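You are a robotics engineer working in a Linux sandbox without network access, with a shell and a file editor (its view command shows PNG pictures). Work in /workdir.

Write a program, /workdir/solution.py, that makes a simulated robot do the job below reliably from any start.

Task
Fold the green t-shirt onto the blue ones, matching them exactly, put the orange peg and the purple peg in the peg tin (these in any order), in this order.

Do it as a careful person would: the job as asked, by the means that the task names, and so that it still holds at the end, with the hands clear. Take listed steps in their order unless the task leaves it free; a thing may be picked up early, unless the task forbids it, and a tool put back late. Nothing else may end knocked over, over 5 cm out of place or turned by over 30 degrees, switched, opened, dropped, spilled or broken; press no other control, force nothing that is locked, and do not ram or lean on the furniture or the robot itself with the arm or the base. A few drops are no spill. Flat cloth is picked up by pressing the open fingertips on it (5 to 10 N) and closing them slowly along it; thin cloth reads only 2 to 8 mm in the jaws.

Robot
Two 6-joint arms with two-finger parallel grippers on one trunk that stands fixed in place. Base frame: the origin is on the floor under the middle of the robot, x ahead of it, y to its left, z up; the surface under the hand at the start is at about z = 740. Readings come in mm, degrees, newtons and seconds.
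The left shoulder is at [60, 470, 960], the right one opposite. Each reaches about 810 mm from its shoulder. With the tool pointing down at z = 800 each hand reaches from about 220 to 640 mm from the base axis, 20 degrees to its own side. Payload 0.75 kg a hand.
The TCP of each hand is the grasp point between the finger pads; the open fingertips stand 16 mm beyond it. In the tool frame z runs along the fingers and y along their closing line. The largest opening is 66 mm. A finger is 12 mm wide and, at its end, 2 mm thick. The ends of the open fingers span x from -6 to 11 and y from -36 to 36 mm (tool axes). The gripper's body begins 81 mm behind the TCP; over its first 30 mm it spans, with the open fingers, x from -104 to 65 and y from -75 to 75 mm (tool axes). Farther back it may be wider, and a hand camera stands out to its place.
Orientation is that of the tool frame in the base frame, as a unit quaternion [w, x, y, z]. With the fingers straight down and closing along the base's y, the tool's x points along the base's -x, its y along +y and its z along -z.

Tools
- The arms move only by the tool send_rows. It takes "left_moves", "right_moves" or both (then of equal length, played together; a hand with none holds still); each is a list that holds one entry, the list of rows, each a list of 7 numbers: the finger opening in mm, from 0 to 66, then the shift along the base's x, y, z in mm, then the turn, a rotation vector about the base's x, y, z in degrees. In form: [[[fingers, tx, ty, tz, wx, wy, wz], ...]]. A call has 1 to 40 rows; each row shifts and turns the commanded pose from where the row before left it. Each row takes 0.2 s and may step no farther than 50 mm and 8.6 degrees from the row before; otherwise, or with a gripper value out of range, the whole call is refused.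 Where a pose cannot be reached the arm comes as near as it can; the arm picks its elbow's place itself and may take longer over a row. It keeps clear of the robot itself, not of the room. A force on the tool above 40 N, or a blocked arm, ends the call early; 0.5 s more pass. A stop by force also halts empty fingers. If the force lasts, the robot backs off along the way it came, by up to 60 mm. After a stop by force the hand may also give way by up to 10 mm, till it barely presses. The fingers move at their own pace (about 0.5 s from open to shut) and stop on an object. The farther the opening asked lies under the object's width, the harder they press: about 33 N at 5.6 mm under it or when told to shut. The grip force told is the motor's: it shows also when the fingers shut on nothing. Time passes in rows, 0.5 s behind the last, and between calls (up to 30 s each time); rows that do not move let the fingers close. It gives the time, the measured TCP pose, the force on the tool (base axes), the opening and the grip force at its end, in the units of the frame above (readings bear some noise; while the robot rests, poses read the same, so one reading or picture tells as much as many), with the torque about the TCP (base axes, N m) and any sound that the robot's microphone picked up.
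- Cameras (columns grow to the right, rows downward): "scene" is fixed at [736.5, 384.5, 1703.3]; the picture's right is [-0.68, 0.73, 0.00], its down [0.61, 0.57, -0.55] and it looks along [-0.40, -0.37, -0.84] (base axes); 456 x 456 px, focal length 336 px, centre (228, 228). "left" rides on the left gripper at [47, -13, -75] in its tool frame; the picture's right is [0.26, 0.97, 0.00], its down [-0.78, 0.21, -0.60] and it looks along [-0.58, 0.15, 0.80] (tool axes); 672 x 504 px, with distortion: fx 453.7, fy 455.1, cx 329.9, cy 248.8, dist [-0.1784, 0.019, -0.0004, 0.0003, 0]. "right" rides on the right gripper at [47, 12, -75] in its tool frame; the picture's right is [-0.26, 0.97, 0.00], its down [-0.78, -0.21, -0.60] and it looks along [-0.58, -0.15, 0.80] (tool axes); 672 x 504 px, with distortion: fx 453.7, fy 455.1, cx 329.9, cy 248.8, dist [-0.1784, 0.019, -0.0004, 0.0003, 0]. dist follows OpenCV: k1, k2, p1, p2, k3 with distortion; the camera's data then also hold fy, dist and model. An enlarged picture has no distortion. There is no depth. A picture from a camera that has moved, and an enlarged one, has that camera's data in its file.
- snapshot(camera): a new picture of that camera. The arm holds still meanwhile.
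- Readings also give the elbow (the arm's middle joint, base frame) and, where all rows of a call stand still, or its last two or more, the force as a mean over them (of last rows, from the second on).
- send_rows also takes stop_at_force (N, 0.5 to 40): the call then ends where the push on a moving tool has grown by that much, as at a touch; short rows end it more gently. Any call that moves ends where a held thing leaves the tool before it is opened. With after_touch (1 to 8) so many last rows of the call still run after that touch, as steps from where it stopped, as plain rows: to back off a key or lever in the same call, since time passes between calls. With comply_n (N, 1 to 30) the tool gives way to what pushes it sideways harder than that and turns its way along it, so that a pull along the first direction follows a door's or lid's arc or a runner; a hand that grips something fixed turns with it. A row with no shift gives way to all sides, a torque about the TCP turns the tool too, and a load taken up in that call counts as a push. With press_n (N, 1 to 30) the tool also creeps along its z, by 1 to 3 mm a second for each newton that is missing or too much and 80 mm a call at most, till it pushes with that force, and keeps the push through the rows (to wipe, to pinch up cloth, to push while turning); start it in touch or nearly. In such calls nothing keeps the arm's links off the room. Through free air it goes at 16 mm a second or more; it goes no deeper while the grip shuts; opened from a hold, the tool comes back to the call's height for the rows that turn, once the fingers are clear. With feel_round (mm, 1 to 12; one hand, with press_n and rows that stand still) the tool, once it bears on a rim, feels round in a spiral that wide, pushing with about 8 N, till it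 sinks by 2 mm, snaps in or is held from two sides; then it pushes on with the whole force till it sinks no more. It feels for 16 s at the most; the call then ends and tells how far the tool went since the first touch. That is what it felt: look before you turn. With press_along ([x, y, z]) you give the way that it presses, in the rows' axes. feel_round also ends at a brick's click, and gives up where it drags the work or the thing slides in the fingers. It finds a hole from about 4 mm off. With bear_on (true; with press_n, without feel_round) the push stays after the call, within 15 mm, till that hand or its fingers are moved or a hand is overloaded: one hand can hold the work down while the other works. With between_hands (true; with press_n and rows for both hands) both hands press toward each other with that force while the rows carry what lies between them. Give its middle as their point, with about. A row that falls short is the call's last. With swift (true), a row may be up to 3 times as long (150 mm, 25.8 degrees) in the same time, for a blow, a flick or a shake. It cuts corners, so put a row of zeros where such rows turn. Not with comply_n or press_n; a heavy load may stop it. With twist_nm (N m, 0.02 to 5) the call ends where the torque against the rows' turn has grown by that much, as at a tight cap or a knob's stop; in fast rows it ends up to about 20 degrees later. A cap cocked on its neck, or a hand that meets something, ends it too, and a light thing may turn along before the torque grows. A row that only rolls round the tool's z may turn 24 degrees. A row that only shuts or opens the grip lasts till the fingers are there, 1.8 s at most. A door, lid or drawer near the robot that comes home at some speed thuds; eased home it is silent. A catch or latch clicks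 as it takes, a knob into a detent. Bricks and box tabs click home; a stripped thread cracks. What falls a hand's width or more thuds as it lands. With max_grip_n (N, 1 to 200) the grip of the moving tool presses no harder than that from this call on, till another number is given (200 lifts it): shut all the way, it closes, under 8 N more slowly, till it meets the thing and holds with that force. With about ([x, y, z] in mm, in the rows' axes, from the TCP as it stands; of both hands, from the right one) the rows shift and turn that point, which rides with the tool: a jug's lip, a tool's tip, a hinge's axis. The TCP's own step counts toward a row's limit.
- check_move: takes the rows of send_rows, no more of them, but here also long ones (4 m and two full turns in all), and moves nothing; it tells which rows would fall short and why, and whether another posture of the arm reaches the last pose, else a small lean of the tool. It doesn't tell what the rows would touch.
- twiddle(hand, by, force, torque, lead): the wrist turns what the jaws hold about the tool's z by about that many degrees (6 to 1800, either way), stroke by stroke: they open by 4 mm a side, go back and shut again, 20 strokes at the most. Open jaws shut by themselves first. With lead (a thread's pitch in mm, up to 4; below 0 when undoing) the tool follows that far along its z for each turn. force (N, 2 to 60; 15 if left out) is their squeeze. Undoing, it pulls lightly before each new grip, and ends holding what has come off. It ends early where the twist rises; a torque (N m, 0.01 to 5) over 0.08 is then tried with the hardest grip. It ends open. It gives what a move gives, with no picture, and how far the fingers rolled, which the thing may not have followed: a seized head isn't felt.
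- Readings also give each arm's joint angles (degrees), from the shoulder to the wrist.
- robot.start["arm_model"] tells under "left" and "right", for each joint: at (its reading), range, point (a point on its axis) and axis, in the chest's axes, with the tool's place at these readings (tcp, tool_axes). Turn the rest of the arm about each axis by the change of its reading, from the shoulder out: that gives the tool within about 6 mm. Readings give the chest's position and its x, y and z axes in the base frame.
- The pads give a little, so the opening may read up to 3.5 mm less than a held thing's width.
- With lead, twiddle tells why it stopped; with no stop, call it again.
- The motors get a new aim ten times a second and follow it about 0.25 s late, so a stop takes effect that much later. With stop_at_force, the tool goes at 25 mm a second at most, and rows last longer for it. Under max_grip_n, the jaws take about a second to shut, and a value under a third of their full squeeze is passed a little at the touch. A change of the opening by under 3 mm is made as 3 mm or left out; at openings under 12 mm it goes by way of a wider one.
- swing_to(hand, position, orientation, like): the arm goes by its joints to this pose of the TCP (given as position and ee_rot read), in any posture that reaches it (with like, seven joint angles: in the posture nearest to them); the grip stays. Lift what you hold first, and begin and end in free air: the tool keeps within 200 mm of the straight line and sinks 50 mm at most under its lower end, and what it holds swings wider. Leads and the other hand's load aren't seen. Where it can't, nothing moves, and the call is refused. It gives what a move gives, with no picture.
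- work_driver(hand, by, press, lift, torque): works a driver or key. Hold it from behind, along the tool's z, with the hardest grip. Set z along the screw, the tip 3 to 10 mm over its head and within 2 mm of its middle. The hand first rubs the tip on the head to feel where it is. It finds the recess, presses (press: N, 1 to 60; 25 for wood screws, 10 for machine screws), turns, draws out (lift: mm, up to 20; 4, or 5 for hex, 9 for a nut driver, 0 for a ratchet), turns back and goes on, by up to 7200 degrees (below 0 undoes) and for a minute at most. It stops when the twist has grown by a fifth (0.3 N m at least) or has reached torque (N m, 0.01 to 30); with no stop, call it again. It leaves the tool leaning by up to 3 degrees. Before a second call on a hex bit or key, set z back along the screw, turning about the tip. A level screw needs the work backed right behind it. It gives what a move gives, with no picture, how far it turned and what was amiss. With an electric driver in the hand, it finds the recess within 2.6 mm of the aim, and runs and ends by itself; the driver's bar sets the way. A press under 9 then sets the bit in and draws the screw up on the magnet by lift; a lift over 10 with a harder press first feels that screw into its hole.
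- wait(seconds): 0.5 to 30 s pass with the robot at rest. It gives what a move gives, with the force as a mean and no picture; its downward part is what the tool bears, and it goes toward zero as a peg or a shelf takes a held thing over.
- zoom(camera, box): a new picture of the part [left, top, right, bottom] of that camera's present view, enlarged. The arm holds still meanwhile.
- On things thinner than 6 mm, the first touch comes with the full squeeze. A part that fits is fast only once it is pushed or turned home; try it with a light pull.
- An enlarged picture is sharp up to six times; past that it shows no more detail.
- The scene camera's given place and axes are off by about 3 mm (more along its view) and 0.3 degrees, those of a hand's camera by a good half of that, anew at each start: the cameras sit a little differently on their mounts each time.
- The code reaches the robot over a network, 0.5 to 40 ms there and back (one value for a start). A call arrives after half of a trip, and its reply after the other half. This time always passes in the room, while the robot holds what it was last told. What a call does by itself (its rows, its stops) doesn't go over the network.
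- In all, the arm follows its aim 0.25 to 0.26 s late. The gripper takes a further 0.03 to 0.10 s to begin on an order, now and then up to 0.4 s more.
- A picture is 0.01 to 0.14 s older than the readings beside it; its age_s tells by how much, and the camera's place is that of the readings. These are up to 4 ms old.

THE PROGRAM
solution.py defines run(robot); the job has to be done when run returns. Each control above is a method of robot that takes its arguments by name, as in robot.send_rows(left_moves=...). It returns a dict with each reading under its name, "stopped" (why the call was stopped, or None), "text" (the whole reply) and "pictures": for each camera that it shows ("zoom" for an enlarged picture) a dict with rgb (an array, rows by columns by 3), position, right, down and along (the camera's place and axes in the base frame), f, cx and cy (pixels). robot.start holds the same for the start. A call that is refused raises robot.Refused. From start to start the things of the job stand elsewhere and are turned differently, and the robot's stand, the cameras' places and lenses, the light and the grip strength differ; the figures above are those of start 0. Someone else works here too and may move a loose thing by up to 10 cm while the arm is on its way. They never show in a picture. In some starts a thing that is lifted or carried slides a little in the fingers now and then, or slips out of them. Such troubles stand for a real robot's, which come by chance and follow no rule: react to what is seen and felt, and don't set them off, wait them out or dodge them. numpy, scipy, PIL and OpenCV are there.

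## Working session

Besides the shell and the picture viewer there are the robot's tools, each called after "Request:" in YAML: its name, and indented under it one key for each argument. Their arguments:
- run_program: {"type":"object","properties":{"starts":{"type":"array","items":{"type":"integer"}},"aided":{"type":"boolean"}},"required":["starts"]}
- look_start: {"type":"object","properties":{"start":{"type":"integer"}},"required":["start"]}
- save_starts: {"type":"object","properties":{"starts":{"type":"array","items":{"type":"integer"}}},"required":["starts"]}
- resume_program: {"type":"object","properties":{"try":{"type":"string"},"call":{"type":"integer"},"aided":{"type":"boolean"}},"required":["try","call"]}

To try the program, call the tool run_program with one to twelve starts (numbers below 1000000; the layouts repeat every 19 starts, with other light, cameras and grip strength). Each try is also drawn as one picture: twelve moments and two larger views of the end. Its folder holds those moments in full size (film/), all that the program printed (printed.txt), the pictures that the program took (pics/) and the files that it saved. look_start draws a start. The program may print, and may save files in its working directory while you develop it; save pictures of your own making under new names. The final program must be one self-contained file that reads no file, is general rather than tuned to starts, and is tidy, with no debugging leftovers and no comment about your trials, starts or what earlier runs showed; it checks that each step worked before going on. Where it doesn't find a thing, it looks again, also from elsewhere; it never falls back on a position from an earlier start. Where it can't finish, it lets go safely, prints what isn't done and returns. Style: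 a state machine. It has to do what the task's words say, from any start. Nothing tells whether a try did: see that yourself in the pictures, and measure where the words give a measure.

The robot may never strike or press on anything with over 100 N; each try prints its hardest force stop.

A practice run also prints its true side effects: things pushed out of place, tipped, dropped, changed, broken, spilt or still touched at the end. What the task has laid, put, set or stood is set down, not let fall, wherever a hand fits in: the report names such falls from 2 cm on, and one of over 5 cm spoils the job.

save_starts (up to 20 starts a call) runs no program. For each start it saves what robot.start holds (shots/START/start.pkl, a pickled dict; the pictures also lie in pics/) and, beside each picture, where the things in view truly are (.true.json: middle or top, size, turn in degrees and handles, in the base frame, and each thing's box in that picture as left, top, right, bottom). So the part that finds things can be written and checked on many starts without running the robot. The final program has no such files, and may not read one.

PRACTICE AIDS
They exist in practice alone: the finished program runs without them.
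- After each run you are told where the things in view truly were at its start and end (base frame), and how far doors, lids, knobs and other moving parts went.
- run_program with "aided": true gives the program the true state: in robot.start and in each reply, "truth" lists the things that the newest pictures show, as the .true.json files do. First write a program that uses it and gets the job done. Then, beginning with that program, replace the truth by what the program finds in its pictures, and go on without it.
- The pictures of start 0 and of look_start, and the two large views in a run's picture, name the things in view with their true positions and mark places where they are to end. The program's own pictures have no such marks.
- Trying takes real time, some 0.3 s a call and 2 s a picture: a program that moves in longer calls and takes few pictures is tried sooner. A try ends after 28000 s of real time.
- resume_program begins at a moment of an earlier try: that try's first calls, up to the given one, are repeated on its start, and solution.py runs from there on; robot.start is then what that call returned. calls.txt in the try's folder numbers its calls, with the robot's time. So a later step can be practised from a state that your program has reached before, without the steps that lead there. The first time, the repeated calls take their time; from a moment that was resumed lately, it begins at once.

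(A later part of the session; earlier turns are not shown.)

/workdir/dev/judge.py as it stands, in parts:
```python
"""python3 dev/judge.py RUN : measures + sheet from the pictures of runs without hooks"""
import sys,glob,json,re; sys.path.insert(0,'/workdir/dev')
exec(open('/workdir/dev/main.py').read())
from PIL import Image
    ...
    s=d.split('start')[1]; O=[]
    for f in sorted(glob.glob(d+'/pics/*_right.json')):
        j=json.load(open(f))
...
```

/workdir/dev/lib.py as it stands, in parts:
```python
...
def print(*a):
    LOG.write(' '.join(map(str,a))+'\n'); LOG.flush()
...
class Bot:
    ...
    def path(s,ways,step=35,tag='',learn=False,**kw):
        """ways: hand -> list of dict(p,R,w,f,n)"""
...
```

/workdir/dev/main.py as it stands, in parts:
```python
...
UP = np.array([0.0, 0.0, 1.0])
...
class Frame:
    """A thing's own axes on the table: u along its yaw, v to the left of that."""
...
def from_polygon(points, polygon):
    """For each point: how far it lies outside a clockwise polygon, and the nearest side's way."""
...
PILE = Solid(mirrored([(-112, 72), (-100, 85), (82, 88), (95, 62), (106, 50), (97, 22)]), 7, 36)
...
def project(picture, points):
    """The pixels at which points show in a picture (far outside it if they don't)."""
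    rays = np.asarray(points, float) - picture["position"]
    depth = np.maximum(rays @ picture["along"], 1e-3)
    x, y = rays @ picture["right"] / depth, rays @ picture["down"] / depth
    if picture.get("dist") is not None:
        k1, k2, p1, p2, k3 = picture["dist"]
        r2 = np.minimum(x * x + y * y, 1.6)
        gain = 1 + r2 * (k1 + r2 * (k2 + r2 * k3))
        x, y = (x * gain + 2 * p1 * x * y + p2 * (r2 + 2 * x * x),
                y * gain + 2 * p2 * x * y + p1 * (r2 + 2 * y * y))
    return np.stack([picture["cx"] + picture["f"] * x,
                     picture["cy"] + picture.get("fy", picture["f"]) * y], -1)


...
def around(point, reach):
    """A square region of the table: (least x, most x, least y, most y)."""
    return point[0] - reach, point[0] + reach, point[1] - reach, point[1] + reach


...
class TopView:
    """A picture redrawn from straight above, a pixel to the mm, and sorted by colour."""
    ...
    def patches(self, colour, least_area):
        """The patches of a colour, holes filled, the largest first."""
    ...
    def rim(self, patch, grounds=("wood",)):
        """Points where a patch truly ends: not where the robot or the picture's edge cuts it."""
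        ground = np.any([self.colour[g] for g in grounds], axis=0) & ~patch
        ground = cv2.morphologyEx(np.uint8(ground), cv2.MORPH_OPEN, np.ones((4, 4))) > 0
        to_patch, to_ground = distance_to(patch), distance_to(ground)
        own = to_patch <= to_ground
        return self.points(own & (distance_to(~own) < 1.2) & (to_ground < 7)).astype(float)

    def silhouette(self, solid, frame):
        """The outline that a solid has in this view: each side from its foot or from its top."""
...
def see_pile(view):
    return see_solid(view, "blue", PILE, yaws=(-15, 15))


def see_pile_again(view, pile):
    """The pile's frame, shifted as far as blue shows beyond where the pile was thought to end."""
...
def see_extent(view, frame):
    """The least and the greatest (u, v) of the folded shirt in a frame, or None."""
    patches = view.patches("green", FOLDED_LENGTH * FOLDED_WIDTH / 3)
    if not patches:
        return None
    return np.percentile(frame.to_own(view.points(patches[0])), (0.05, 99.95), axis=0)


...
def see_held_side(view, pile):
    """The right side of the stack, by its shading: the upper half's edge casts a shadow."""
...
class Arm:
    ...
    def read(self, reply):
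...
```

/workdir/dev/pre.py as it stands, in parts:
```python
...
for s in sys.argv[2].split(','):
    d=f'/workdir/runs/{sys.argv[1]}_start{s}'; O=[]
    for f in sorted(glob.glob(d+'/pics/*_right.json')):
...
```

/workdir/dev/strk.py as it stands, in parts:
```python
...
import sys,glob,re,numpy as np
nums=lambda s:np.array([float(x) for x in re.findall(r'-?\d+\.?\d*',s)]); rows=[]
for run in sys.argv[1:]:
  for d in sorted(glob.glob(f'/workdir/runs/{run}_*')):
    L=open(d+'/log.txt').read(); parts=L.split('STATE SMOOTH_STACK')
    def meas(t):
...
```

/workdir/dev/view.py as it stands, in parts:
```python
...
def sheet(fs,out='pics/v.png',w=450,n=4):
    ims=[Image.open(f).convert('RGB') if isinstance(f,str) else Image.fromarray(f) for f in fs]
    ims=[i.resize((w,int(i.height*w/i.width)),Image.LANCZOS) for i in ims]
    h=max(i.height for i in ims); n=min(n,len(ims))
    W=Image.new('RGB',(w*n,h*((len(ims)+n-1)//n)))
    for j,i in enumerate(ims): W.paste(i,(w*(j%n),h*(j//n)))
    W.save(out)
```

Request:
run_program:
  starts: [627,628,629,630,631,632,633,634,635,636,637,638]
  aided: false

```text
start 627: the program ran to its end; ended at 312 s after 181 calls; force stops 0; side effects: none; picture: runs/051_start627/film.png
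truly, at the start (base frame, mm): green t-shirt middle [413.0, -20.0, 742.0], its own corners (two of the hem, then the upper outer ends) [[182.0, -187.0, 742.0], [182.0, 146.0, 742.0], [528.0, 232.0, 743.0], [528.0, -272.0, 743.0]], the middle of its top edge [616.0, -20.0, 742.0], 100% lying open; orange peg middle [314.0, 396.0, 748.0], turned 149.0 degrees; wash tin top [575.0, -424.0, 744.0], turned -77.0 degrees; purple peg middle [386.0, 224.0, 748.0], turned -138.0 degrees; folded blue t-shirt middle [295.0, -439.0, 771.0], turned -93.0 degrees; folded blue t-shirt middle [293.0, -439.0, 750.0], turned -96.0 degrees; peg tin middle [575.0, -424.0, 762.0], turned -77.0 degrees
truly, at the end (base frame, mm): green t-shirt middle [292.0, -450.0, 795.0], its own corners (two of the hem, then the upper outer ends) [[406.0, -413.0, 791.0], [367.0, -538.0, 793.0], [334.0, -384.0, 791.0], [312.0, -468.0, 790.0]], the middle of its top edge [396.0, -458.0, 790.0], 25% lying open; orange peg middle [562.0, -431.0, 752.0], turned -81.0 degrees; wash tin top [572.0, -425.0, 744.0], turned -79.0 degrees; purple peg middle [588.0, -424.0, 752.0], turned 98.0 degrees; folded blue t-shirt middle [295.0, -439.0, 771.0], turned -93.0 degrees; folded blue t-shirt middle [293.0, -439.0, 750.0], turned -96.0 degrees; peg tin middle [572.0, -425.0, 762.0], turned -79.0 degrees

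start 628: the program ran to its end; ended at 354 s after 199 calls; force stops 0; side effects: none; picture: runs/051_start628/film.png
truly, at the start (base frame, mm): green t-shirt middle [424.0, -20.0, 742.0], its own corners (two of the hem, then the upper outer ends) [[193.0, -187.0, 742.0], [193.0, 146.0, 742.0], [539.0, 232.0, 743.0], [538.0, -272.0, 743.0]], the middle of its top edge [627.0, -20.0, 742.0], 100% lying open; orange peg middle [334.0, 308.0, 748.0], turned -90.0 degrees; wash tin top [569.0, -369.0, 744.0], turned -101.0 degrees; purple peg middle [605.0, 288.0, 748.0], turned -101.0 degrees
truly, at the end (base frame, mm): green t-shirt middle [309.0, -425.0, 795.0], its own corners (two of the hem, then the upper outer ends) [[415.0, -364.0, 785.0], [392.0, -504.0, 787.0], [340.0, -376.0, 792.0], [339.0, -444.0, 790.0]], the middle of its top edge [407.0, -429.0, 793.0], 25% lying open; orange peg middle [576.0, -375.0, 752.0], turned 76.0 degrees; wash tin top [569.0, -369.0, 744.0], turned -101.0 degrees; purple peg middle [556.0, -372.0, 752.0], turned 80.0 degrees; peg tin middle [569.0, -369.0, 762.0], turned -101.0 degrees; folded blue t-shirt middle [307.0, -436.0, 771.0], turned -89.0 degrees; folded blue t-shirt middle [305.0, -433.0, 750.0], turned -91.0 degrees; potted basil middle [797.0, -710.0, 822.0], turned -90.0 degrees

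start 629: the program ran to its end; ended at 319 s after 184 calls; force stops 0; side effects: none; picture: runs/051_start629/film.png
truly, at the start (base frame, mm): green t-shirt middle [413.0, -20.0, 742.0], its own corners (two of the hem, then the upper outer ends) [[181.0, -187.0, 742.0], [182.0, 146.0, 742.0], [528.0, 232.0, 743.0], [528.0, -273.0, 743.0]], the middle of its top edge [616.0, -20.0, 742.0], 100% lying open; orange peg middle [288.0, 395.0, 748.0], turned 141.0 degrees; wash tin top [592.0, -334.0, 744.0], turned -86.0 degrees; purple peg middle [367.0, 299.0, 748.0], turned -8.0 degrees; folded blue t-shirt middle [295.0, -422.0, 771.0], turned -92.0 degrees; folded blue t-shirt middle [294.0, -421.0, 750.0], turned -95.0 degrees
truly, at the end (base frame, mm): green t-shirt middle [299.0, -414.0, 796.0], its own corners (two of the hem, then the upper outer ends) [[399.0, -355.0, 787.0], [382.0, -451.0, 787.0], [337.0, -359.0, 790.0], [317.0, -442.0, 795.0]], the middle of its top edge [400.0, -434.0, 789.0], 25% lying open; orange peg middle [581.0, -336.0, 752.0], turned -90.0 degrees; wash tin top [592.0, -334.0, 744.0], turned -86.0 degrees; purple peg middle [604.0, -333.0, 752.0], turned -86.0 degrees; peg tin middle [592.0, -334.0, 762.0], turned -86.0 degrees; folded blue t-shirt middle [295.0, -422.0, 771.0], turned -92.0 degrees; folded blue t-shirt middle [294.0, -421.0, 750.0], turned -95.0 degrees; potted basil middle [797.0, -710.0, 822.0], turned -90.0 degrees

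start 630: the program ran to its end; ended at 399 s after 233 calls; force stops 0; side effects: none; picture: runs/051_start630/film.png
truly, at the start (base frame, mm): green t-shirt middle [417.0, -95.0, 742.0], its own corners (two of the hem, then the upper outer ends) [[182.0, -257.0, 742.0], [189.0, 76.0, 742.0], [537.0, 155.0, 743.0], [527.0, -350.0, 743.0]], the middle of its top edge [620.0, -99.0, 742.0], 100% lying open; orange peg middle [329.0, 299.0, 748.0], turned -2.0 degrees; wash tin top [598.0, -514.0, 744.0], turned -73.0 degrees; purple peg middle [210.0, 186.0, 748.0], turned -177.0 degrees
truly, at the end (base frame, mm): green t-shirt middle [306.0, -578.0, 794.0], its own corners (two of the hem, then the upper outer ends) [[419.0, -523.0, 785.0], [395.0, -660.0, 788.0], [343.0, -509.0, 793.0], [330.0, -599.0, 793.0]], the middle of its top edge [412.0, -584.0, 789.0], 26% lying open; orange peg middle [610.0, -509.0, 752.0], turned -77.0 degrees; wash tin top [592.0, -515.0, 744.0], turned -73.0 degrees; purple peg middle [581.0, -522.0, 752.0], turned -73.0 degrees; folded blue t-shirt middle [308.0, -574.0, 771.0], turned -90.0 degrees; folded blue t-shirt middle [306.0, -572.0, 750.0], turned -93.0 degrees; peg tin middle [592.0, -515.0, 762.0], turned -73.0 degrees

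start 631: the program ran to its end; ended at 330 s after 186 calls; force stops 0; side effects: none; picture: runs/051_start631/film.png
truly, at the start (base frame, mm): green t-shirt middle [463.0, -70.0, 742.0], its own corners (two of the hem, then the upper outer ends) [[231.0, -237.0, 742.0], [232.0, 96.0, 742.0], [578.0, 182.0, 743.0], [578.0, -323.0, 743.0]], the middle of its top edge [666.0, -70.0, 742.0], 100% lying open; orange peg middle [350.0, 393.0, 748.0], turned -53.0 degrees; wash tin top [620.0, -400.0, 744.0], turned -95.0 degrees; purple peg middle [288.0, 246.0, 748.0], turned 154.0 degrees; folded blue t-shirt middle [359.0, -481.0, 771.0], turned -87.0 degrees; folded blue t-shirt middle [358.0, -477.0, 750.0], turned -90.0 degrees; peg tin middle [620.0, -400.0, 762.0], turned -95.0 degrees
truly, at the end (base frame, mm): green t-shirt middle [347.0, -473.0, 795.0], its own corners (two of the hem, then the upper outer ends) [[425.0, -405.0, 786.0], [418.0, -534.0, 787.0], [393.0, -414.0, 799.0], [382.0, -536.0, 802.0]], the middle of its top edge [461.0, -485.0, 783.0], 26% lying open; orange peg middle [605.0, -400.0, 752.0], turned 79.0 degrees; wash tin top [620.0, -400.0, 744.0], turned -95.0 degrees; purple peg middle [627.0, -400.0, 752.0], turned 83.0 degrees; folded blue t-shirt middle [359.0, -481.0, 771.0], turned -87.0 degrees; folded blue t-shirt middle [358.0, -477.0, 750.0], turned -90.0 degrees; peg tin middle [620.0, -400.0, 762.0], turned -95.0 degrees

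start 632: the program ran to its end; ended at 441 s after 237 calls; force stops 0; side effects: none; picture: runs/051_start632/film.png
truly, at the start (base frame, mm): green t-shirt middle [413.0, -120.0, 742.0], its own corners (two of the hem, then the upper outer ends) [[181.0, -287.0, 742.0], [182.0, 46.0, 742.0], [528.0, 132.0, 743.0], [528.0, -373.0, 743.0]], the middle of its top edge [616.0, -120.0, 742.0], 100% lying open; orange peg middle [336.0, 382.0, 748.0], turned -137.0 degrees; wash tin top [509.0, -520.0, 744.0], turned -89.0 degrees; purple peg middle [229.0, 132.0, 748.0], turned -179.0 degrees; peg tin middle [509.0, -520.0, 762.0], turned -89.0 degrees; folded blue t-shirt middle [299.0, -535.0, 771.0], turned -96.0 degrees; folded blue t-shirt middle [297.0, -537.0, 750.0], turned -98.0 degrees
truly, at the end (base frame, mm): green t-shirt middle [304.0, -528.0, 796.0], its own corners (two of the hem, then the upper outer ends) [[419.0, -492.0, 786.0], [381.0, -610.0, 787.0], [348.0, -469.0, 796.0], [326.0, -547.0, 792.0]], the middle of its top edge [404.0, -546.0, 789.0], 24% lying open; orange peg middle [498.0, -512.0, 752.0], turned 92.0 degrees; wash tin top [509.0, -520.0, 744.0], turned -89.0 degrees; purple peg middle [517.0, -514.0, 752.0], turned 93.0 degrees; peg tin middle [509.0, -520.0, 762.0], turned -89.0 degrees; folded blue t-shirt middle [299.0, -535.0, 771.0], turned -96.0 degrees; folded blue t-shirt middle [297.0, -537.0, 750.0], turned -98.0 degrees

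start 633: the program ran to its end; ended at 437 s after 251 calls; force stops 0; side effects: none; picture: runs/051_start633/film.png
truly, at the start (base frame, mm): green t-shirt middle [463.0, -120.0, 742.0], its own corners (two of the hem, then the upper outer ends) [[232.0, -287.0, 742.0], [232.0, 46.0, 742.0], [578.0, 132.0, 743.0], [578.0, -372.0, 743.0]], the middle of its top edge [666.0, -120.0, 742.0], 100% lying open; orange peg middle [288.0, 130.0, 748.0], turned 6.0 degrees; wash tin top [663.0, -447.0, 744.0], turned -58.0 degrees; purple peg middle [430.0, 161.0, 748.0], turned -80.0 degrees; folded blue t-shirt middle [346.0, -565.0, 771.0], turned -92.0 degrees; folded blue t-shirt middle [344.0, -564.0, 750.0], turned -94.0 degrees; peg tin middle [663.0, -447.0, 762.0], turned -58.0 degrees
truly, at the end (base frame, mm): green t-shirt middle [336.0, -566.0, 796.0], its own corners (two of the hem, then the upper outer ends) [[439.0, -519.0, 787.0], [418.0, -639.0, 788.0], [373.0, -508.0, 799.0], [358.0, -600.0, 792.0]], the middle of its top edge [439.0, -573.0, 789.0], 24% lying open; orange peg middle [677.0, -448.0, 752.0], turned -65.0 degrees; wash tin top [660.0, -450.0, 744.0], turned -58.0 degrees; purple peg middle [651.0, -458.0, 752.0], turned 121.0 degrees; folded blue t-shirt middle [346.0, -565.0, 771.0], turned -92.0 degrees; folded blue t-shirt middle [344.0, -564.0, 750.0], turned -94.0 degrees; peg tin middle [660.0, -450.0, 762.0], turned -58.0 degrees

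start 634: the program ran to its end; ended at 264 s after 142 calls; force stops 0; side effects: none; picture: runs/051_start634/film.png
truly, at the start (base frame, mm): green t-shirt middle [435.0, -7.0, 742.0], its own corners (two of the hem, then the upper outer ends) [[203.0, -172.0, 742.0], [205.0, 161.0, 742.0], [551.0, 244.0, 743.0], [549.0, -260.0, 743.0]], the middle of its top edge [638.0, -8.0, 742.0], 100% lying open; orange peg middle [250.0, 306.0, 748.0], turned -179.0 degrees; wash tin top [619.0, -385.0, 744.0], turned -119.0 degrees; purple peg middle [396.0, 241.0, 748.0], turned -29.0 degrees; folded blue t-shirt middle [299.0, -388.0, 771.0], turned -86.0 degrees; folded blue t-shirt middle [300.0, -382.0, 750.0], turned -89.0 degrees
truly, at the end (base frame, mm): green t-shirt middle [299.0, -458.0, 783.0], its own corners (two of the hem, then the upper outer ends) [[391.0, -366.0, 788.0], [395.0, -491.0, 765.0], [337.0, -394.0, 800.0], [329.0, -497.0, 777.0]], the middle of its top edge [403.0, -471.0, 788.0], 23% lying open; orange peg middle [250.0, 306.0, 748.0], turned -179.0 degrees; wash tin top [619.0, -385.0, 744.0], turned -119.0 degrees; purple peg middle [396.0, 241.0, 748.0], turned -29.0 degrees; folded blue t-shirt middle [300.0, -390.0, 771.0], turned -86.0 degrees; folded blue t-shirt middle [300.0, -385.0, 750.0], turned -88.0 degrees
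Stopped because the green shirt lies 62 mm off an edge of the pile.
Not done: folding the green t-shirt neatly onto the blue ones.
Not done: putting the orange peg in the tin.
Not done: putting the purple peg in the tin.

start 635: the program ran to its end; ended at 343 s after 202 calls; force stops 0; side effects: none; picture: runs/051_start635/film.png
truly, at the start (base frame, mm): green t-shirt middle [413.0, -20.0, 742.0], its own corners (two of the hem, then the upper outer ends) [[181.0, -187.0, 742.0], [182.0, 146.0, 742.0], [528.0, 232.0, 743.0], [528.0, -273.0, 743.0]], the middle of its top edge [616.0, -20.0, 742.0], 100% lying open; orange peg middle [311.0, 220.0, 748.0], turned 22.0 degrees; wash tin top [560.0, -358.0, 744.0], turned -89.0 degrees; purple peg middle [409.0, 325.0, 748.0], turned -80.0 degrees; peg tin middle [560.0, -358.0, 762.0], turned -89.0 degrees; folded blue t-shirt middle [304.0, -436.0, 771.0], turned -93.0 degrees; folded blue t-shirt middle [303.0, -436.0, 750.0], turned -96.0 degrees
truly, at the end (base frame, mm): green t-shirt middle [303.0, -440.0, 796.0], its own corners (two of the hem, then the upper outer ends) [[399.0, -382.0, 787.0], [381.0, -514.0, 786.0], [346.0, -387.0, 800.0], [322.0, -464.0, 791.0]], the middle of its top edge [406.0, -461.0, 789.0], 24% lying open; orange peg middle [549.0, -356.0, 752.0], turned -91.0 degrees; wash tin top [560.0, -358.0, 744.0], turned -90.0 degrees; purple peg middle [575.0, -359.0, 752.0], turned 88.0 degrees; peg tin middle [560.0, -358.0, 762.0], turned -90.0 degrees; folded blue t-shirt middle [304.0, -437.0, 771.0], turned -93.0 degrees; folded blue t-shirt middle [303.0, -436.0, 750.0], turned -96.0 degrees; potted basil middle [797.0, -710.0, 822.0],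 turned -90.0 degrees

start 636: the program ran to its end; ended at 325 s after 186 calls; force stops 0; side effects: none; picture: runs/051_start636/film.png
truly, at the start (base frame, mm): green t-shirt middle [440.0, -43.0, 742.0], its own corners (two of the hem, then the upper outer ends) [[214.0, -217.0, 742.0], [203.0, 116.0, 742.0], [547.0, 213.0, 743.0], [562.0, -291.0, 742.0]], the middle of its top edge [643.0, -36.0, 742.0], 100% lying open; orange peg middle [298.0, 201.0, 748.0], turned 174.0 degrees; wash tin top [655.0, -368.0, 744.0], turned -78.0 degrees; purple peg middle [581.0, 346.0, 748.0], turned 45.0 degrees; folded blue t-shirt middle [343.0, -493.0, 771.0], turned -91.0 degrees; folded blue t-shirt middle [341.0, -492.0, 750.0], turned -94.0 degrees; peg tin middle [655.0, -368.0, 762.0], turned -78.0 degrees
truly, at the end (base frame, mm): green t-shirt middle [340.0, -496.0, 795.0], its own corners (two of the hem, then the upper outer ends) [[451.0, -452.0, 788.0], [411.0, -575.0, 795.0], [390.0, -432.0, 800.0], [354.0, -567.0, 807.0]], the middle of its top edge [442.0, -515.0, 790.0], 24% lying open; orange peg middle [671.0, -364.0, 752.0], turned 103.0 degrees; wash tin top [655.0, -368.0, 744.0], turned -77.0 degrees; purple peg middle [644.0, -367.0, 752.0], turned -77.0 degrees; folded blue t-shirt middle [343.0, -493.0, 771.0], turned -91.0 degrees; folded blue t-shirt middle [341.0, -492.0, 750.0], turned -94.0 degrees; peg tin middle [655.0, -368.0, 762.0], turned -77.0 degrees

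start 637: the program ran to its end; ended at 352 s after 187 calls; force stops 0; side effects: none; picture: runs/051_start637/film.png
truly, at the start (base frame, mm): green t-shirt middle [440.0, -49.0, 742.0], its own corners (two of the hem, then the upper outer ends) [[204.0, -209.0, 742.0], [214.0, 124.0, 742.0], [562.0, 199.0, 743.0], [547.0, -305.0, 743.0]], the middle of its top edge [643.0, -55.0, 742.0], 100% lying open; orange peg middle [319.0, 309.0, 748.0], turned 98.0 degrees; wash tin top [670.0, -386.0, 744.0], turned -96.0 degrees; purple peg middle [525.0, 334.0, 748.0], turned -103.0 degrees; folded blue t-shirt middle [346.0, -473.0, 771.0], turned -88.0 degrees; folded blue t-shirt middle [345.0, -470.0, 750.0], turned -91.0 degrees
truly, at the end (base frame, mm): green t-shirt middle [339.0, -478.0, 794.0], its own corners (two of the hem, then the upper outer ends) [[443.0, -433.0, 793.0], [417.0, -559.0, 791.0], [386.0, -420.0, 798.0], [347.0, -501.0, 794.0]], the middle of its top edge [444.0, -474.0, 790.0], 26% lying open; orange peg middle [677.0, -389.0, 752.0], turned -94.0 degrees; wash tin top [670.0, -386.0, 744.0], turned -96.0 degrees; purple peg middle [661.0, -385.0, 752.0], turned 86.0 degrees; folded blue t-shirt middle [346.0, -473.0, 771.0], turned -88.0 degrees; folded blue t-shirt middle [345.0, -470.0, 750.0], turned -91.0 degrees; peg tin middle [670.0, -386.0, 762.0], turned -96.0 degrees

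start 638: the program ran to its end; ended at 417 s after 241 calls; force stops 0; side effects: none; picture: runs/051_start638/film.png
truly, at the start (base frame, mm): green t-shirt middle [463.0, -70.0, 742.0], its own corners (two of the hem, then the upper outer ends) [[231.0, -237.0, 742.0], [232.0, 96.0, 742.0], [578.0, 182.0, 743.0], [578.0, -323.0, 743.0]], the middle of its top edge [666.0, -70.0, 742.0], 100% lying open; orange peg middle [402.0, 181.0, 748.0], turned -123.0 degrees; wash tin top [607.0, -446.0, 744.0], turned -70.0 degrees; purple peg middle [568.0, 286.0, 748.0], turned 64.0 degrees
truly, at the end (base frame, mm): green t-shirt middle [344.0, -488.0, 795.0], its own corners (two of the hem, then the upper outer ends) [[444.0, -416.0, 788.0], [429.0, -558.0, 787.0], [390.0, -431.0, 801.0], [366.0, -512.0, 791.0]], the middle of its top edge [446.0, -483.0, 790.0], 25% lying open; orange peg middle [627.0, -432.0, 752.0], turned 109.0 degrees; wash tin top [601.0, -448.0, 744.0], turned -70.0 degrees; purple peg middle [592.0, -454.0, 752.0], turned 110.0 degrees; peg tin middle [601.0, -448.0, 762.0], turned -70.0 degrees; folded blue t-shirt middle [346.0, -487.0, 771.0], turned -88.0 degrees; folded blue t-shirt middle [344.0, -484.0, 750.0], turned -91.0 degrees
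```

```bash
cd /workdir; python3 dev/judge.py 051 both; cat runs/051_start634/calls.txt | tail -32 | cut -c1-220
```

```text
627 0 strokes 1 over n,r,f,l [-10  11  -2 -19] size [217 180] yaw -1 fill 0.76 showing 6 creases 8 dz -14
628 1 strokes 1 over n,r,f,l [-10  -5   4   5] size [223 189] yaw -5 fill 0.78 showing 0 creases 225 dz -13
629 2 strokes 1 over n,r,f,l [-22  -3   4   4] size [211 191] yaw -7 fill 0.75 showing 0 creases 7 dz -14
630 3 strokes 2 over n,r,f,l [-10   5  -3  -5] size [216 189] yaw 1 fill 0.87 showing 9 creases 2 dz -16
631 4 strokes 1 over n,r,f,l [ 2 -4 -4  0] size [228 186] yaw -9 fill 0.88 showing 0 creases 1 dz -3
632 5 strokes 2 over n,r,f,l [-19 -10   5   3] size [216 182] yaw -5 fill 0.75 showing 0 creases 23 dz -14
633 6 strokes 1 over n,r,f,l [ -5   0  -7 -11] size [217 178] yaw -3 fill 0.76 showing 5 creases 0 dz -8
634 7 strokes 4 over n,r,f,l [-14  38 -12 -64] size [204 163] yaw 4 fill 0.73 showing 0 creases 1852 dz -14
635 8 strokes 1 over n,r,f,l [-10  11  -1 -11] size [218 189] yaw -7 fill 0.76 showing 0 creases 18 dz -7
636 9 strokes 1 over n,r,f,l [ -3  12   2 -10] size [228 192] yaw -10 fill 0.88 showing 0 creases 0 dz -10
637 10 strokes 1 over n,r,f,l [-2  5 -4 -7] size [223 187] yaw -4 fill 0.77 showing 0 creases 51 dz -6
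638 11 strokes 1 over n,r,f,l [-10   1  -4  -8] size [216 181] yaw -2 fill 0.76 showing 8 creases 144 dz -6
mean [ -9.4   5.1  -1.8 -10.2 217.8 184.    2.3] sd [ 6.6 11.9  4.7 17.6  6.5  7.5  3.4]
111 215.9 s send_rows
112 217.2 s send_rows
113 218.4 s send_rows
114 222.1 s send_rows
115 222.1 s snapshot
116 225.9 s send_rows
117 226.9 s send_rows
118 227.8 s send_rows
119 228.5 s send_rows
120 229.9 s send_rows
121 231.2 s send_rows
122 232.3 s send_rows
123 236.1 s send_rows
124 236.1 s snapshot
125 239.9 s send_rows
126 240.8 s send_rows
127 241.6 s send_rows
128 242.3 s send_rows
129 243.6 s send_rows
130 245.0 s send_rows
131 246.1 s send_rows
132 249.9 s send_rows
133 249.9 s snapshot
134 253.7 s send_rows
135 254.6 s send_rows
136 255.3 s send_rows
137 256.2 s send_rows
138 257.5 s send_rows
139 258.7 s send_rows
140 259.9 s send_rows
141 263.6 s send_rows
142 263.7 s snapshot
```

View /workdir/pics/v.png

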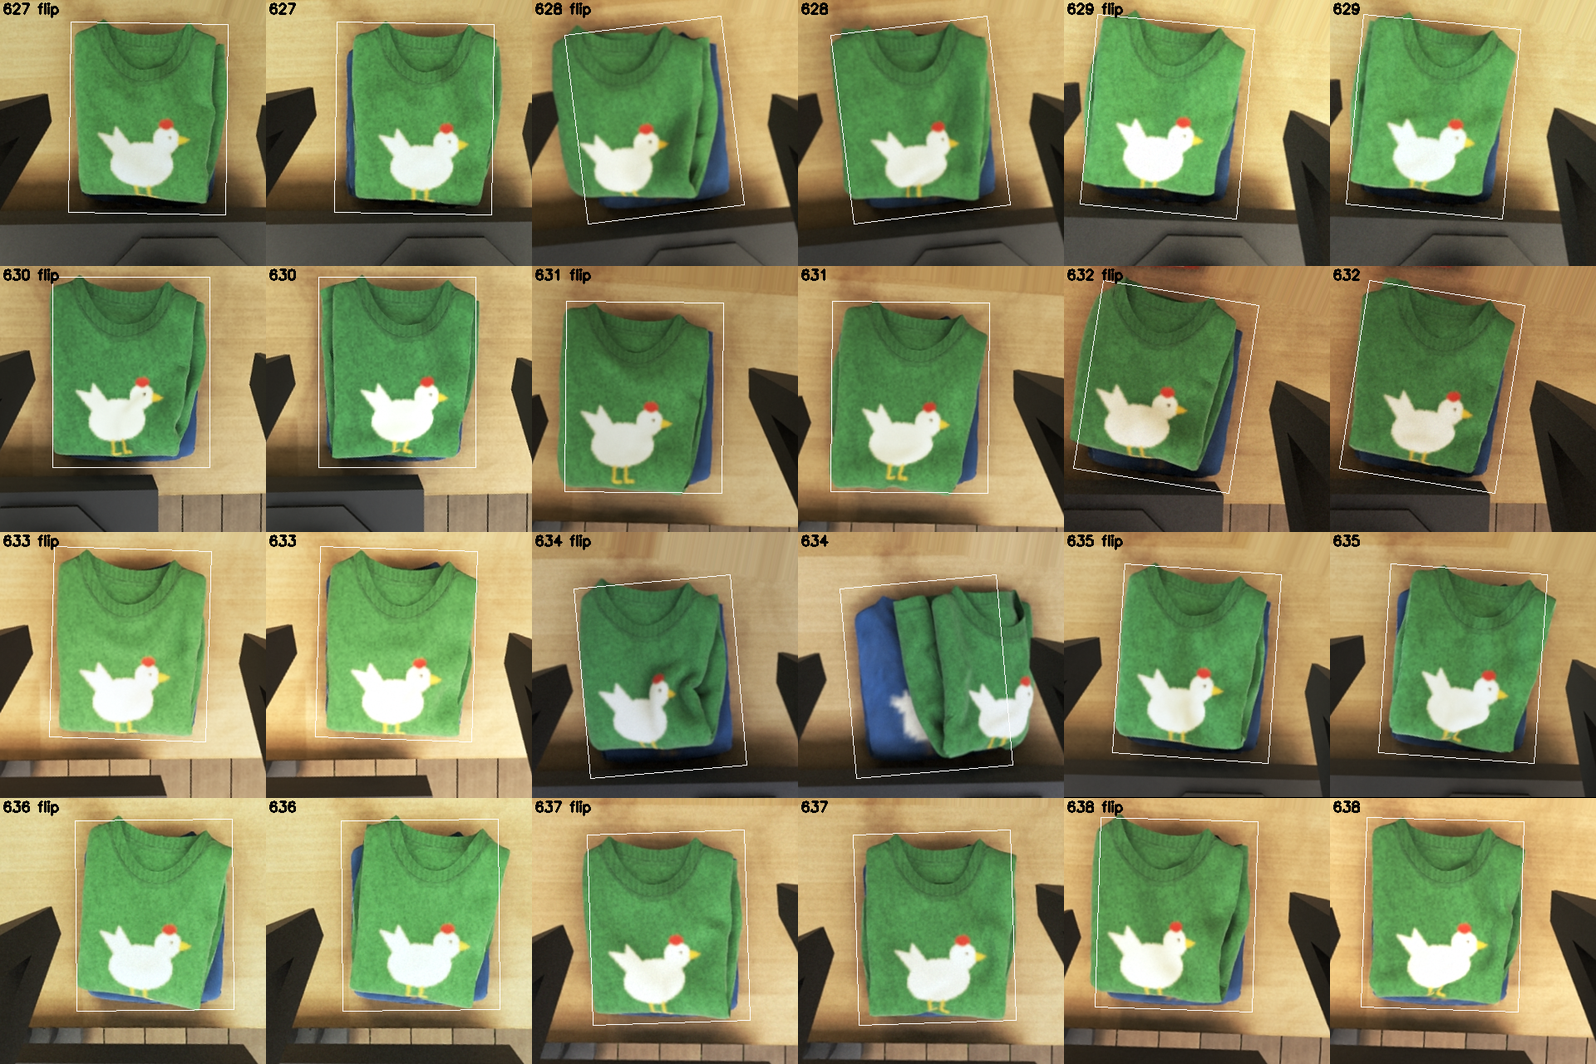

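```bash
cd /workdir
cat > dev/ends.py <<'E'
"""python3 dev/ends.py RUN START.. : every look at the stack of a pure run"""
import sys,glob,json; sys.path.insert(0,'/workdir/dev')
exec(open('/workdir/dev/main.py').read())
from PIL import Image
from view import sheet
def load(f):
    d=json.load(open(f)); p={k:(np.array(v) if isinstance(v,list) else v) for k,v in d.items()}; p['rgb']=np.array(Image.open(f[:-4]+'png').convert('RGB')); return p
fs=[]
for s in sys.argv[2:]:
    d=glob.glob(f'/workdir/runs/{sys.argv[1]}_start{s}')[0]; O=[]
    for f in sorted(glob.glob(d+'/pics/*_right.json')):
        j=json.load(open(f))
        if j['along'][2]<-.95 and j['position'][2]>1130 and j['position'][1]<-100: O.append(f)
    P=[load(f) for f in O]; top=P[-1]['position']
    same=[p for p in P if np.linalg.norm((p['position']-top)[:2])<45]
    isb=[bool(TopView(p,around(top,190),30).patches('blue',22000)) for p in same]
    blue=[p for p,b in zip(same,isb) if b][-1]; ends=[p for p,b in zip(same,isb) if not b]
    v=TopView(blue,around(top,190),30); pile=see_pile(v); rim=v.rim(v.patches('blue',9000)[0],PILE.grounds)[::3]
    def miss(x): return from_polygon(v.eye[:2]+(rim-v.eye[:2])*(1+x[3]/400),v.silhouette(PILE,Frame(*x[:3])))[0]
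    x=least_squares(miss,[pile.x,pile.y,pile.yaw,0],loss='cauchy',f_scale=3).x; pile=Frame(*x[:3]); dz=x[3]-4; out=[]
    for k,p in enumerate(ends):
        p=dict(p,position=p['position']+dz*UP); v=TopView(p,around(top,190),55); q=see_pile_again(v,pile); e=see_extent(v,q); hs=see_held_side(v,q)
        out.append('v%+.0f w%.0f s%.0f c%d'%(e[:,1].mean(),np.ptp(e[:,1]),hs.showing,hs.creases))
        im=np.ascontiguousarray(v.rgb[::-1,::-1][30:-30,30:-30]); cv2.putText(im,f'{s} {k}',(3,16),0,.55,(0,0,0),2); fs.append(im)
    print(s,' > '.join(out))
sheet(fs,'/workdir/pics/v.png',w=320,n=5)
E
python3 dev/ends.py 051 627 628 629 630 631 632 633 635 636 637 638; python3 dev/ends.py 051 634; ls runs/051_start634/pics | tail -24 | grep png | tr '\n' ' '
```

```text
627 v-3 w184 s14 c28 > v-15 w180 s6 c8
628 v+19 w195 s22 c373 > v+5 w189 s0 c225
629 v+7 w185 s0 c0 > v+4 w191 s0 c7
630 v+3 w187 s15 c30 > v-0 w186 s12 c15 > v-5 w189 s9 c2
631 v+12 w180 s7 c12 > v+2 w186 s0 c1
632 v+16 w183 s11 c128 > v+10 w182 s5 c48 > v+6 w182 s0 c23
633 v-1 w178 s0 c23 > v-6 w178 s5 c0
635 v+6 w174 s10 c6 > v-11 w189 s0 c18
636 v-1 w187 s7 c0 > v-11 w192 s0 c0
637 v+7 w189 s12 c97 > v-6 w187 s0 c51
638 v+8 w189 s18 c87 > v-5 w181 s8 c144
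634 v+7 w174 s19 c1300 > v-22 w171 s7 c346 > v-44 w169 s0 c731 > v-48 w160 s0 c1332 > v-51 w163 s0 c1852
099_right.png 103_right.png 110_zoom.png 112_zoom.png 115_right.png 117_right.png 121_right.png 132_right.png 142_right.png 152_right.png 162_right.png 172_right.png 
```

View /workdir/pics/v.png

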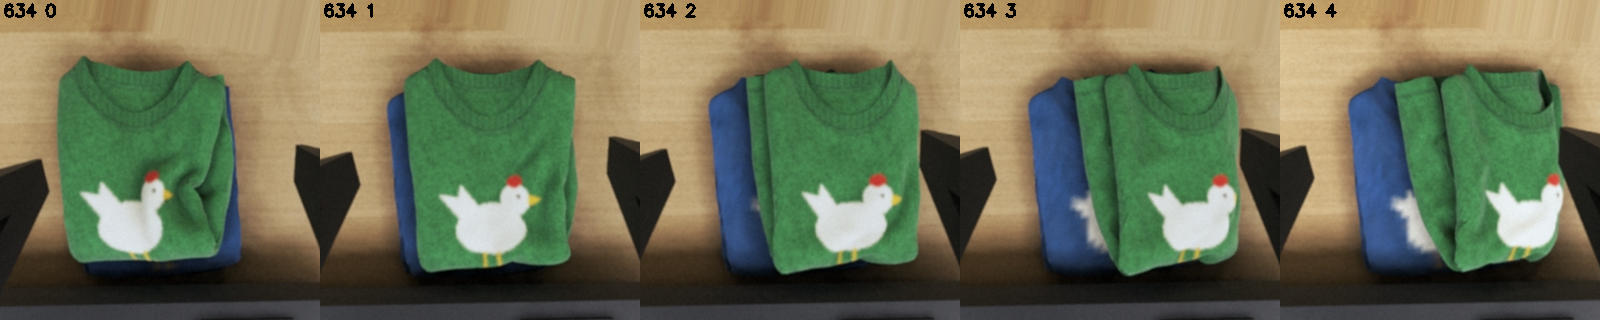

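```bash
cd /workdir; cat > dev/neck.py <<'E'
"""python3 dev/neck.py RUN : (aided) neck and hem in the top blue's frame at each look"""
import sys,glob,re,numpy as np
nums=lambda s:np.array([float(x) for x in re.findall(r'-?\d+\.?\d*',s)]); A=[]
for run in sys.argv[1:]:
  for d in sorted(glob.glob(f'/workdir/runs/{run}_*')):
    out=[]
    for l in open(d+'/log.txt'):
        if 'SEE end' in l and 'true c' in l:
            n=nums(l[l.index('true c'):]); c,h0,h1,nk,b,yaw=n[:2],n[2:4],n[5:7],n[8:10],n[12:14],np.radians(n[14]+90)
            R=np.array([[np.cos(yaw),np.sin(yaw)],[-np.sin(yaw),np.cos(yaw)]]); f=lambda p:R@(p-b)
            out.append((f(c)[0],f(c)[1],f(nk)[1]-f(c)[1],f((h0+h1)/2)[1]-f(c)[1]))
    print(d[-12:],*['| c %+3.0f %+3.0f neck %+3.0f hem %+3.0f'%o for o in out]); A.append(out[0]+out[-1])
print(np.round(np.mean(A,0),1),np.round(np.std(A,0),1))
E
python3 dev/neck.py 050; grep -h "SEE blue hand" runs/050_*/log.txt | cut -c1-100
```

```text
050_start608 | c  +4 +13 neck  -8 hem  -5 | c  +3  -4 neck -11 hem  -2
050_start609 | c  -2  +8 neck  +8 hem  -0 | c  -1 -10 neck  +9 hem  +3
050_start613 | c  -4  +2 neck -11 hem  +7 | c  -5  -1 neck -12 hem  +7
050_start614 | c  +3  +6 neck  +2 hem  -5 | c  +3  +5 neck  -0 hem  -4
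050_start616 | c  -0  +2 neck  -0 hem -14 | c  +0 -26 neck  -1 hem -13
050_start617 | c  -4  +5 neck  -2 hem  -4 | c  -5  +1 neck  -4 hem  -0
050_start618 | c  +1  +8 neck  +0 hem -21 | c  +1  +5 neck  -2 hem -19
050_start619 | c  +1  +2 neck  -5 hem -22 | c  +0  +0 neck  -5 hem -21 | c  +2  -6 neck  -8 hem -21
050_start620 | c  -0  -1 neck  -9 hem -14 | c  -0  -4 neck -13 hem -13
050_start621 | c  +7 +14 neck  -1 hem -15 | c  +6  +3 neck  -4 hem  -6
050_start625 | c  -0  +7 neck  -2 hem  -3 | c  -0  +4 neck  -4 hem  -0
050_start626 | c  +1  +9 neck  +3 hem -24 | c  +4  -4 neck  -5 hem -13 | c  +0  -4 neck  -4 hem -12
[  0.6   6.2  -2.1 -10.    0.3  -3.   -4.4  -6.7] [3.1 4.4 5.1 9.3 3.  8.3 5.7 8.7]
 143.0 SEE blue hand (300,-432,-2.8) | true [295.0, -439.0, 771.0] -93.0
 191.0 SEE blue hand (304,-434,1.3) | true [307.0, -436.0, 771.0] -89.0
 180.3 SEE blue hand (290,-535,-6.5) | true [299.0, -535.0, 771.0] -96.0
 216.4 SEE blue hand (345,-563,-1.0) | true [345.0, -565.0, 771.0] -92.0
 195.9 SEE blue hand (308,-432,-2.8) | true [304.0, -436.0, 771.0] -93.0
 153.8 SEE blue hand (341,-492,-1.5) | true [343.0, -493.0, 771.0] -91.0
 155.4 SEE blue hand (348,-469,2.2) | true [346.0, -473.0, 771.0] -88.0
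 201.6 SEE blue hand (348,-486,1.4) | true [346.0, -487.0, 771.0] -89.0
 242.2 SEE blue hand (348,-486,1.5) | true [346.0, -487.0, 771.0] -89.0
 276.6 SEE blue hand (348,-486,1.4) | true [346.0, -487.0, 771.0] -89.0
 316.0 SEE blue hand (348,-486,1.2) | true [346.0, -487.0, 771.0] -89.0
 205.3 SEE blue hand (294,-386,1.5) | true [295.0, -390.0, 771.0] -89.0
 223.3 SEE blue hand (364,-555,1.8) | true [358.0, -564.0, 771.0] -89.0
 151.8 SEE blue hand (341,-512,-2.0) | true [342.0, -511.0, 771.0] -93.0
 203.8 SEE blue hand (298,-480,0.1) | true [299.0, -485.0, 771.0] -90.0
```

```bash
cd /workdir; python3 - <<'E'
import sys,glob,json; sys.path.insert(0,'/workdir/dev')
exec(open('/workdir/dev/main.py').read())
from PIL import Image
from view import sheet
fs=[]
for d in ['051_start634','048_start600','051_start628','051_start633']:
    J=sorted(glob.glob(f'/workdir/runs/{d}/pics/*_right.json')); j=[json.load(open(f)) for f in J]
    O=[i for i,x in enumerate(j) if x['along'][2]<-.95 and x['position'][2]>1130 and x['position'][1]<-100]
    k=[i for i in O if i+1 not in O and i-1 in O][0]
    for i in (k,k+1,k+2):
        im=np.array(Image.open(J[i][:-4]+'png').convert('RGB')); cv2.putText(im,d[-3:]+' '+J[i][-14:-11],(5,30),0,1,(255,0,0),2); fs.append(im)
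sheet(fs,'/workdir/pics/v.png',w=440,n=3)
E
```

```text
(no output)
```

View /workdir/pics/v.png

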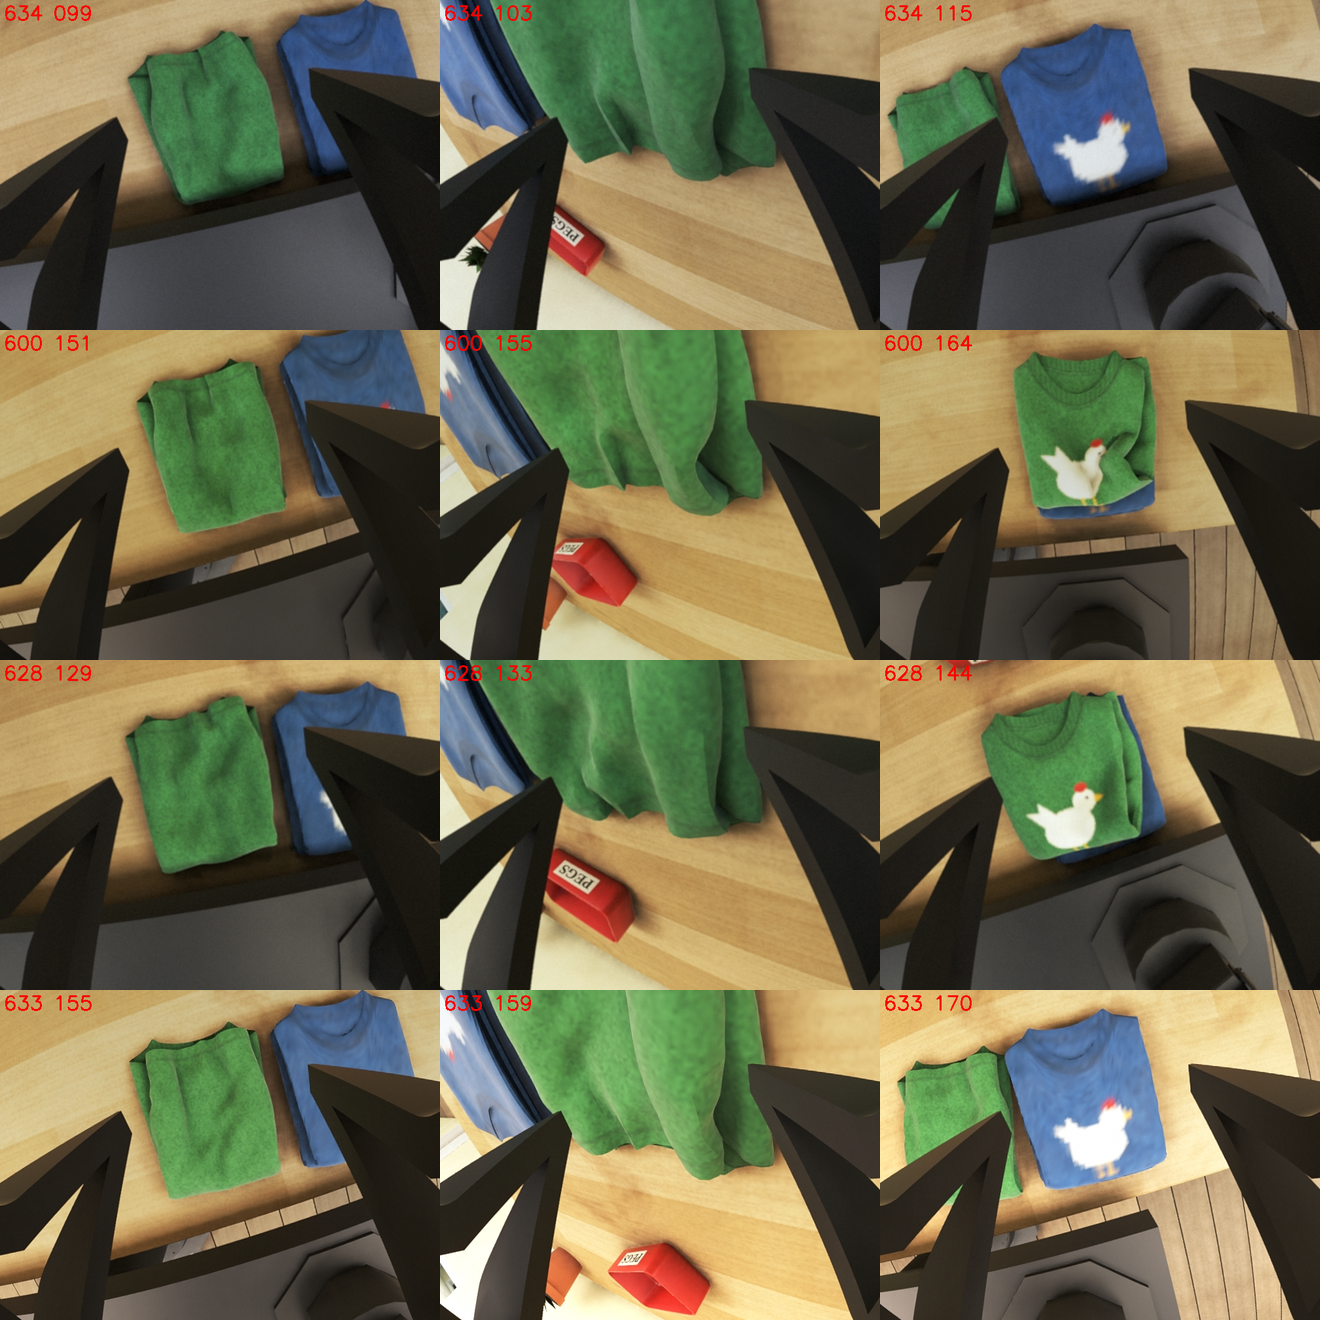

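```bash
cd /workdir; cat > dev/retry.py <<'E'
import sys,glob,json,numpy as np
for run in sys.argv[1:]:
  out=[]
  for d in sorted(glob.glob(f'/workdir/runs/{run}_*')):
    j=[json.load(open(f)) for f in sorted(glob.glob(d+'/pics/*_right.json'))]
    O=[i for i,x in enumerate(j) if x['along'][2]<-.95 and x['position'][2]>1130 and x['position'][1]<-100]
    n=sum(1 for i in O if i+1<len(j) and i+1 not in O and i+2 in O and j[i+1]['position'][2]<950)
    out.append(f'{d[-3:]}:{n}')
  print(run,*out)
E
python3 dev/retry.py 048 051; for r in 037 044 045 046 049 050; do echo $r $(for d in runs/${r}_*; do grep -h "pinch<stack" $d/log.txt | grep -o "w=[0-9.]*" | awk -F= '$2<15{printf "%s,",$2}'; echo -n " "; done); done
```

```text
048 589:1 590:2 591:1 592:1 593:1 594:1 595:1 596:1 597:1 598:1 599:1 600:1
051 627:1 628:1 629:1 630:1 631:1 632:2 633:2 634:2 635:1 636:1 637:1 638:1
037 7.0, 6.5, 6.8, 7.8, 6.2,6.7, 6.2,6.8, 7.6, 7.2, 7.6, 7.0, 8.4, 8.4,
044 6.7, 8.8, 6.2,7.5, 8.2, 6.9, 7.7, 7.6, 8.0, 9.7, 7.9, 8.9, 7.6,
045 6.7, 8.0, 7.8, 7.2, 6.6, 7.7, 7.0, 7.6, 6.8, 6.7, 7.0, 8.5,
046 8.0, 8.1, 8.2, 8.1, 8.3, 7.0, 4.2,6.5, 7.2, 7.0, 7.8, 7.9, 4.3,8.7,
049 8.4, 7.2, 6.5, 7.0, 8.2, 8.2, 9.0, 7.0, 6.9, 7.2, 6.6, 7.5,
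050 7.0, 7.8, 6.6, 7.7, 8.3, 8.0, 7.8, 3.3,5.0,8.2, 8.6, 8.1, 7.5, 7.4,
```

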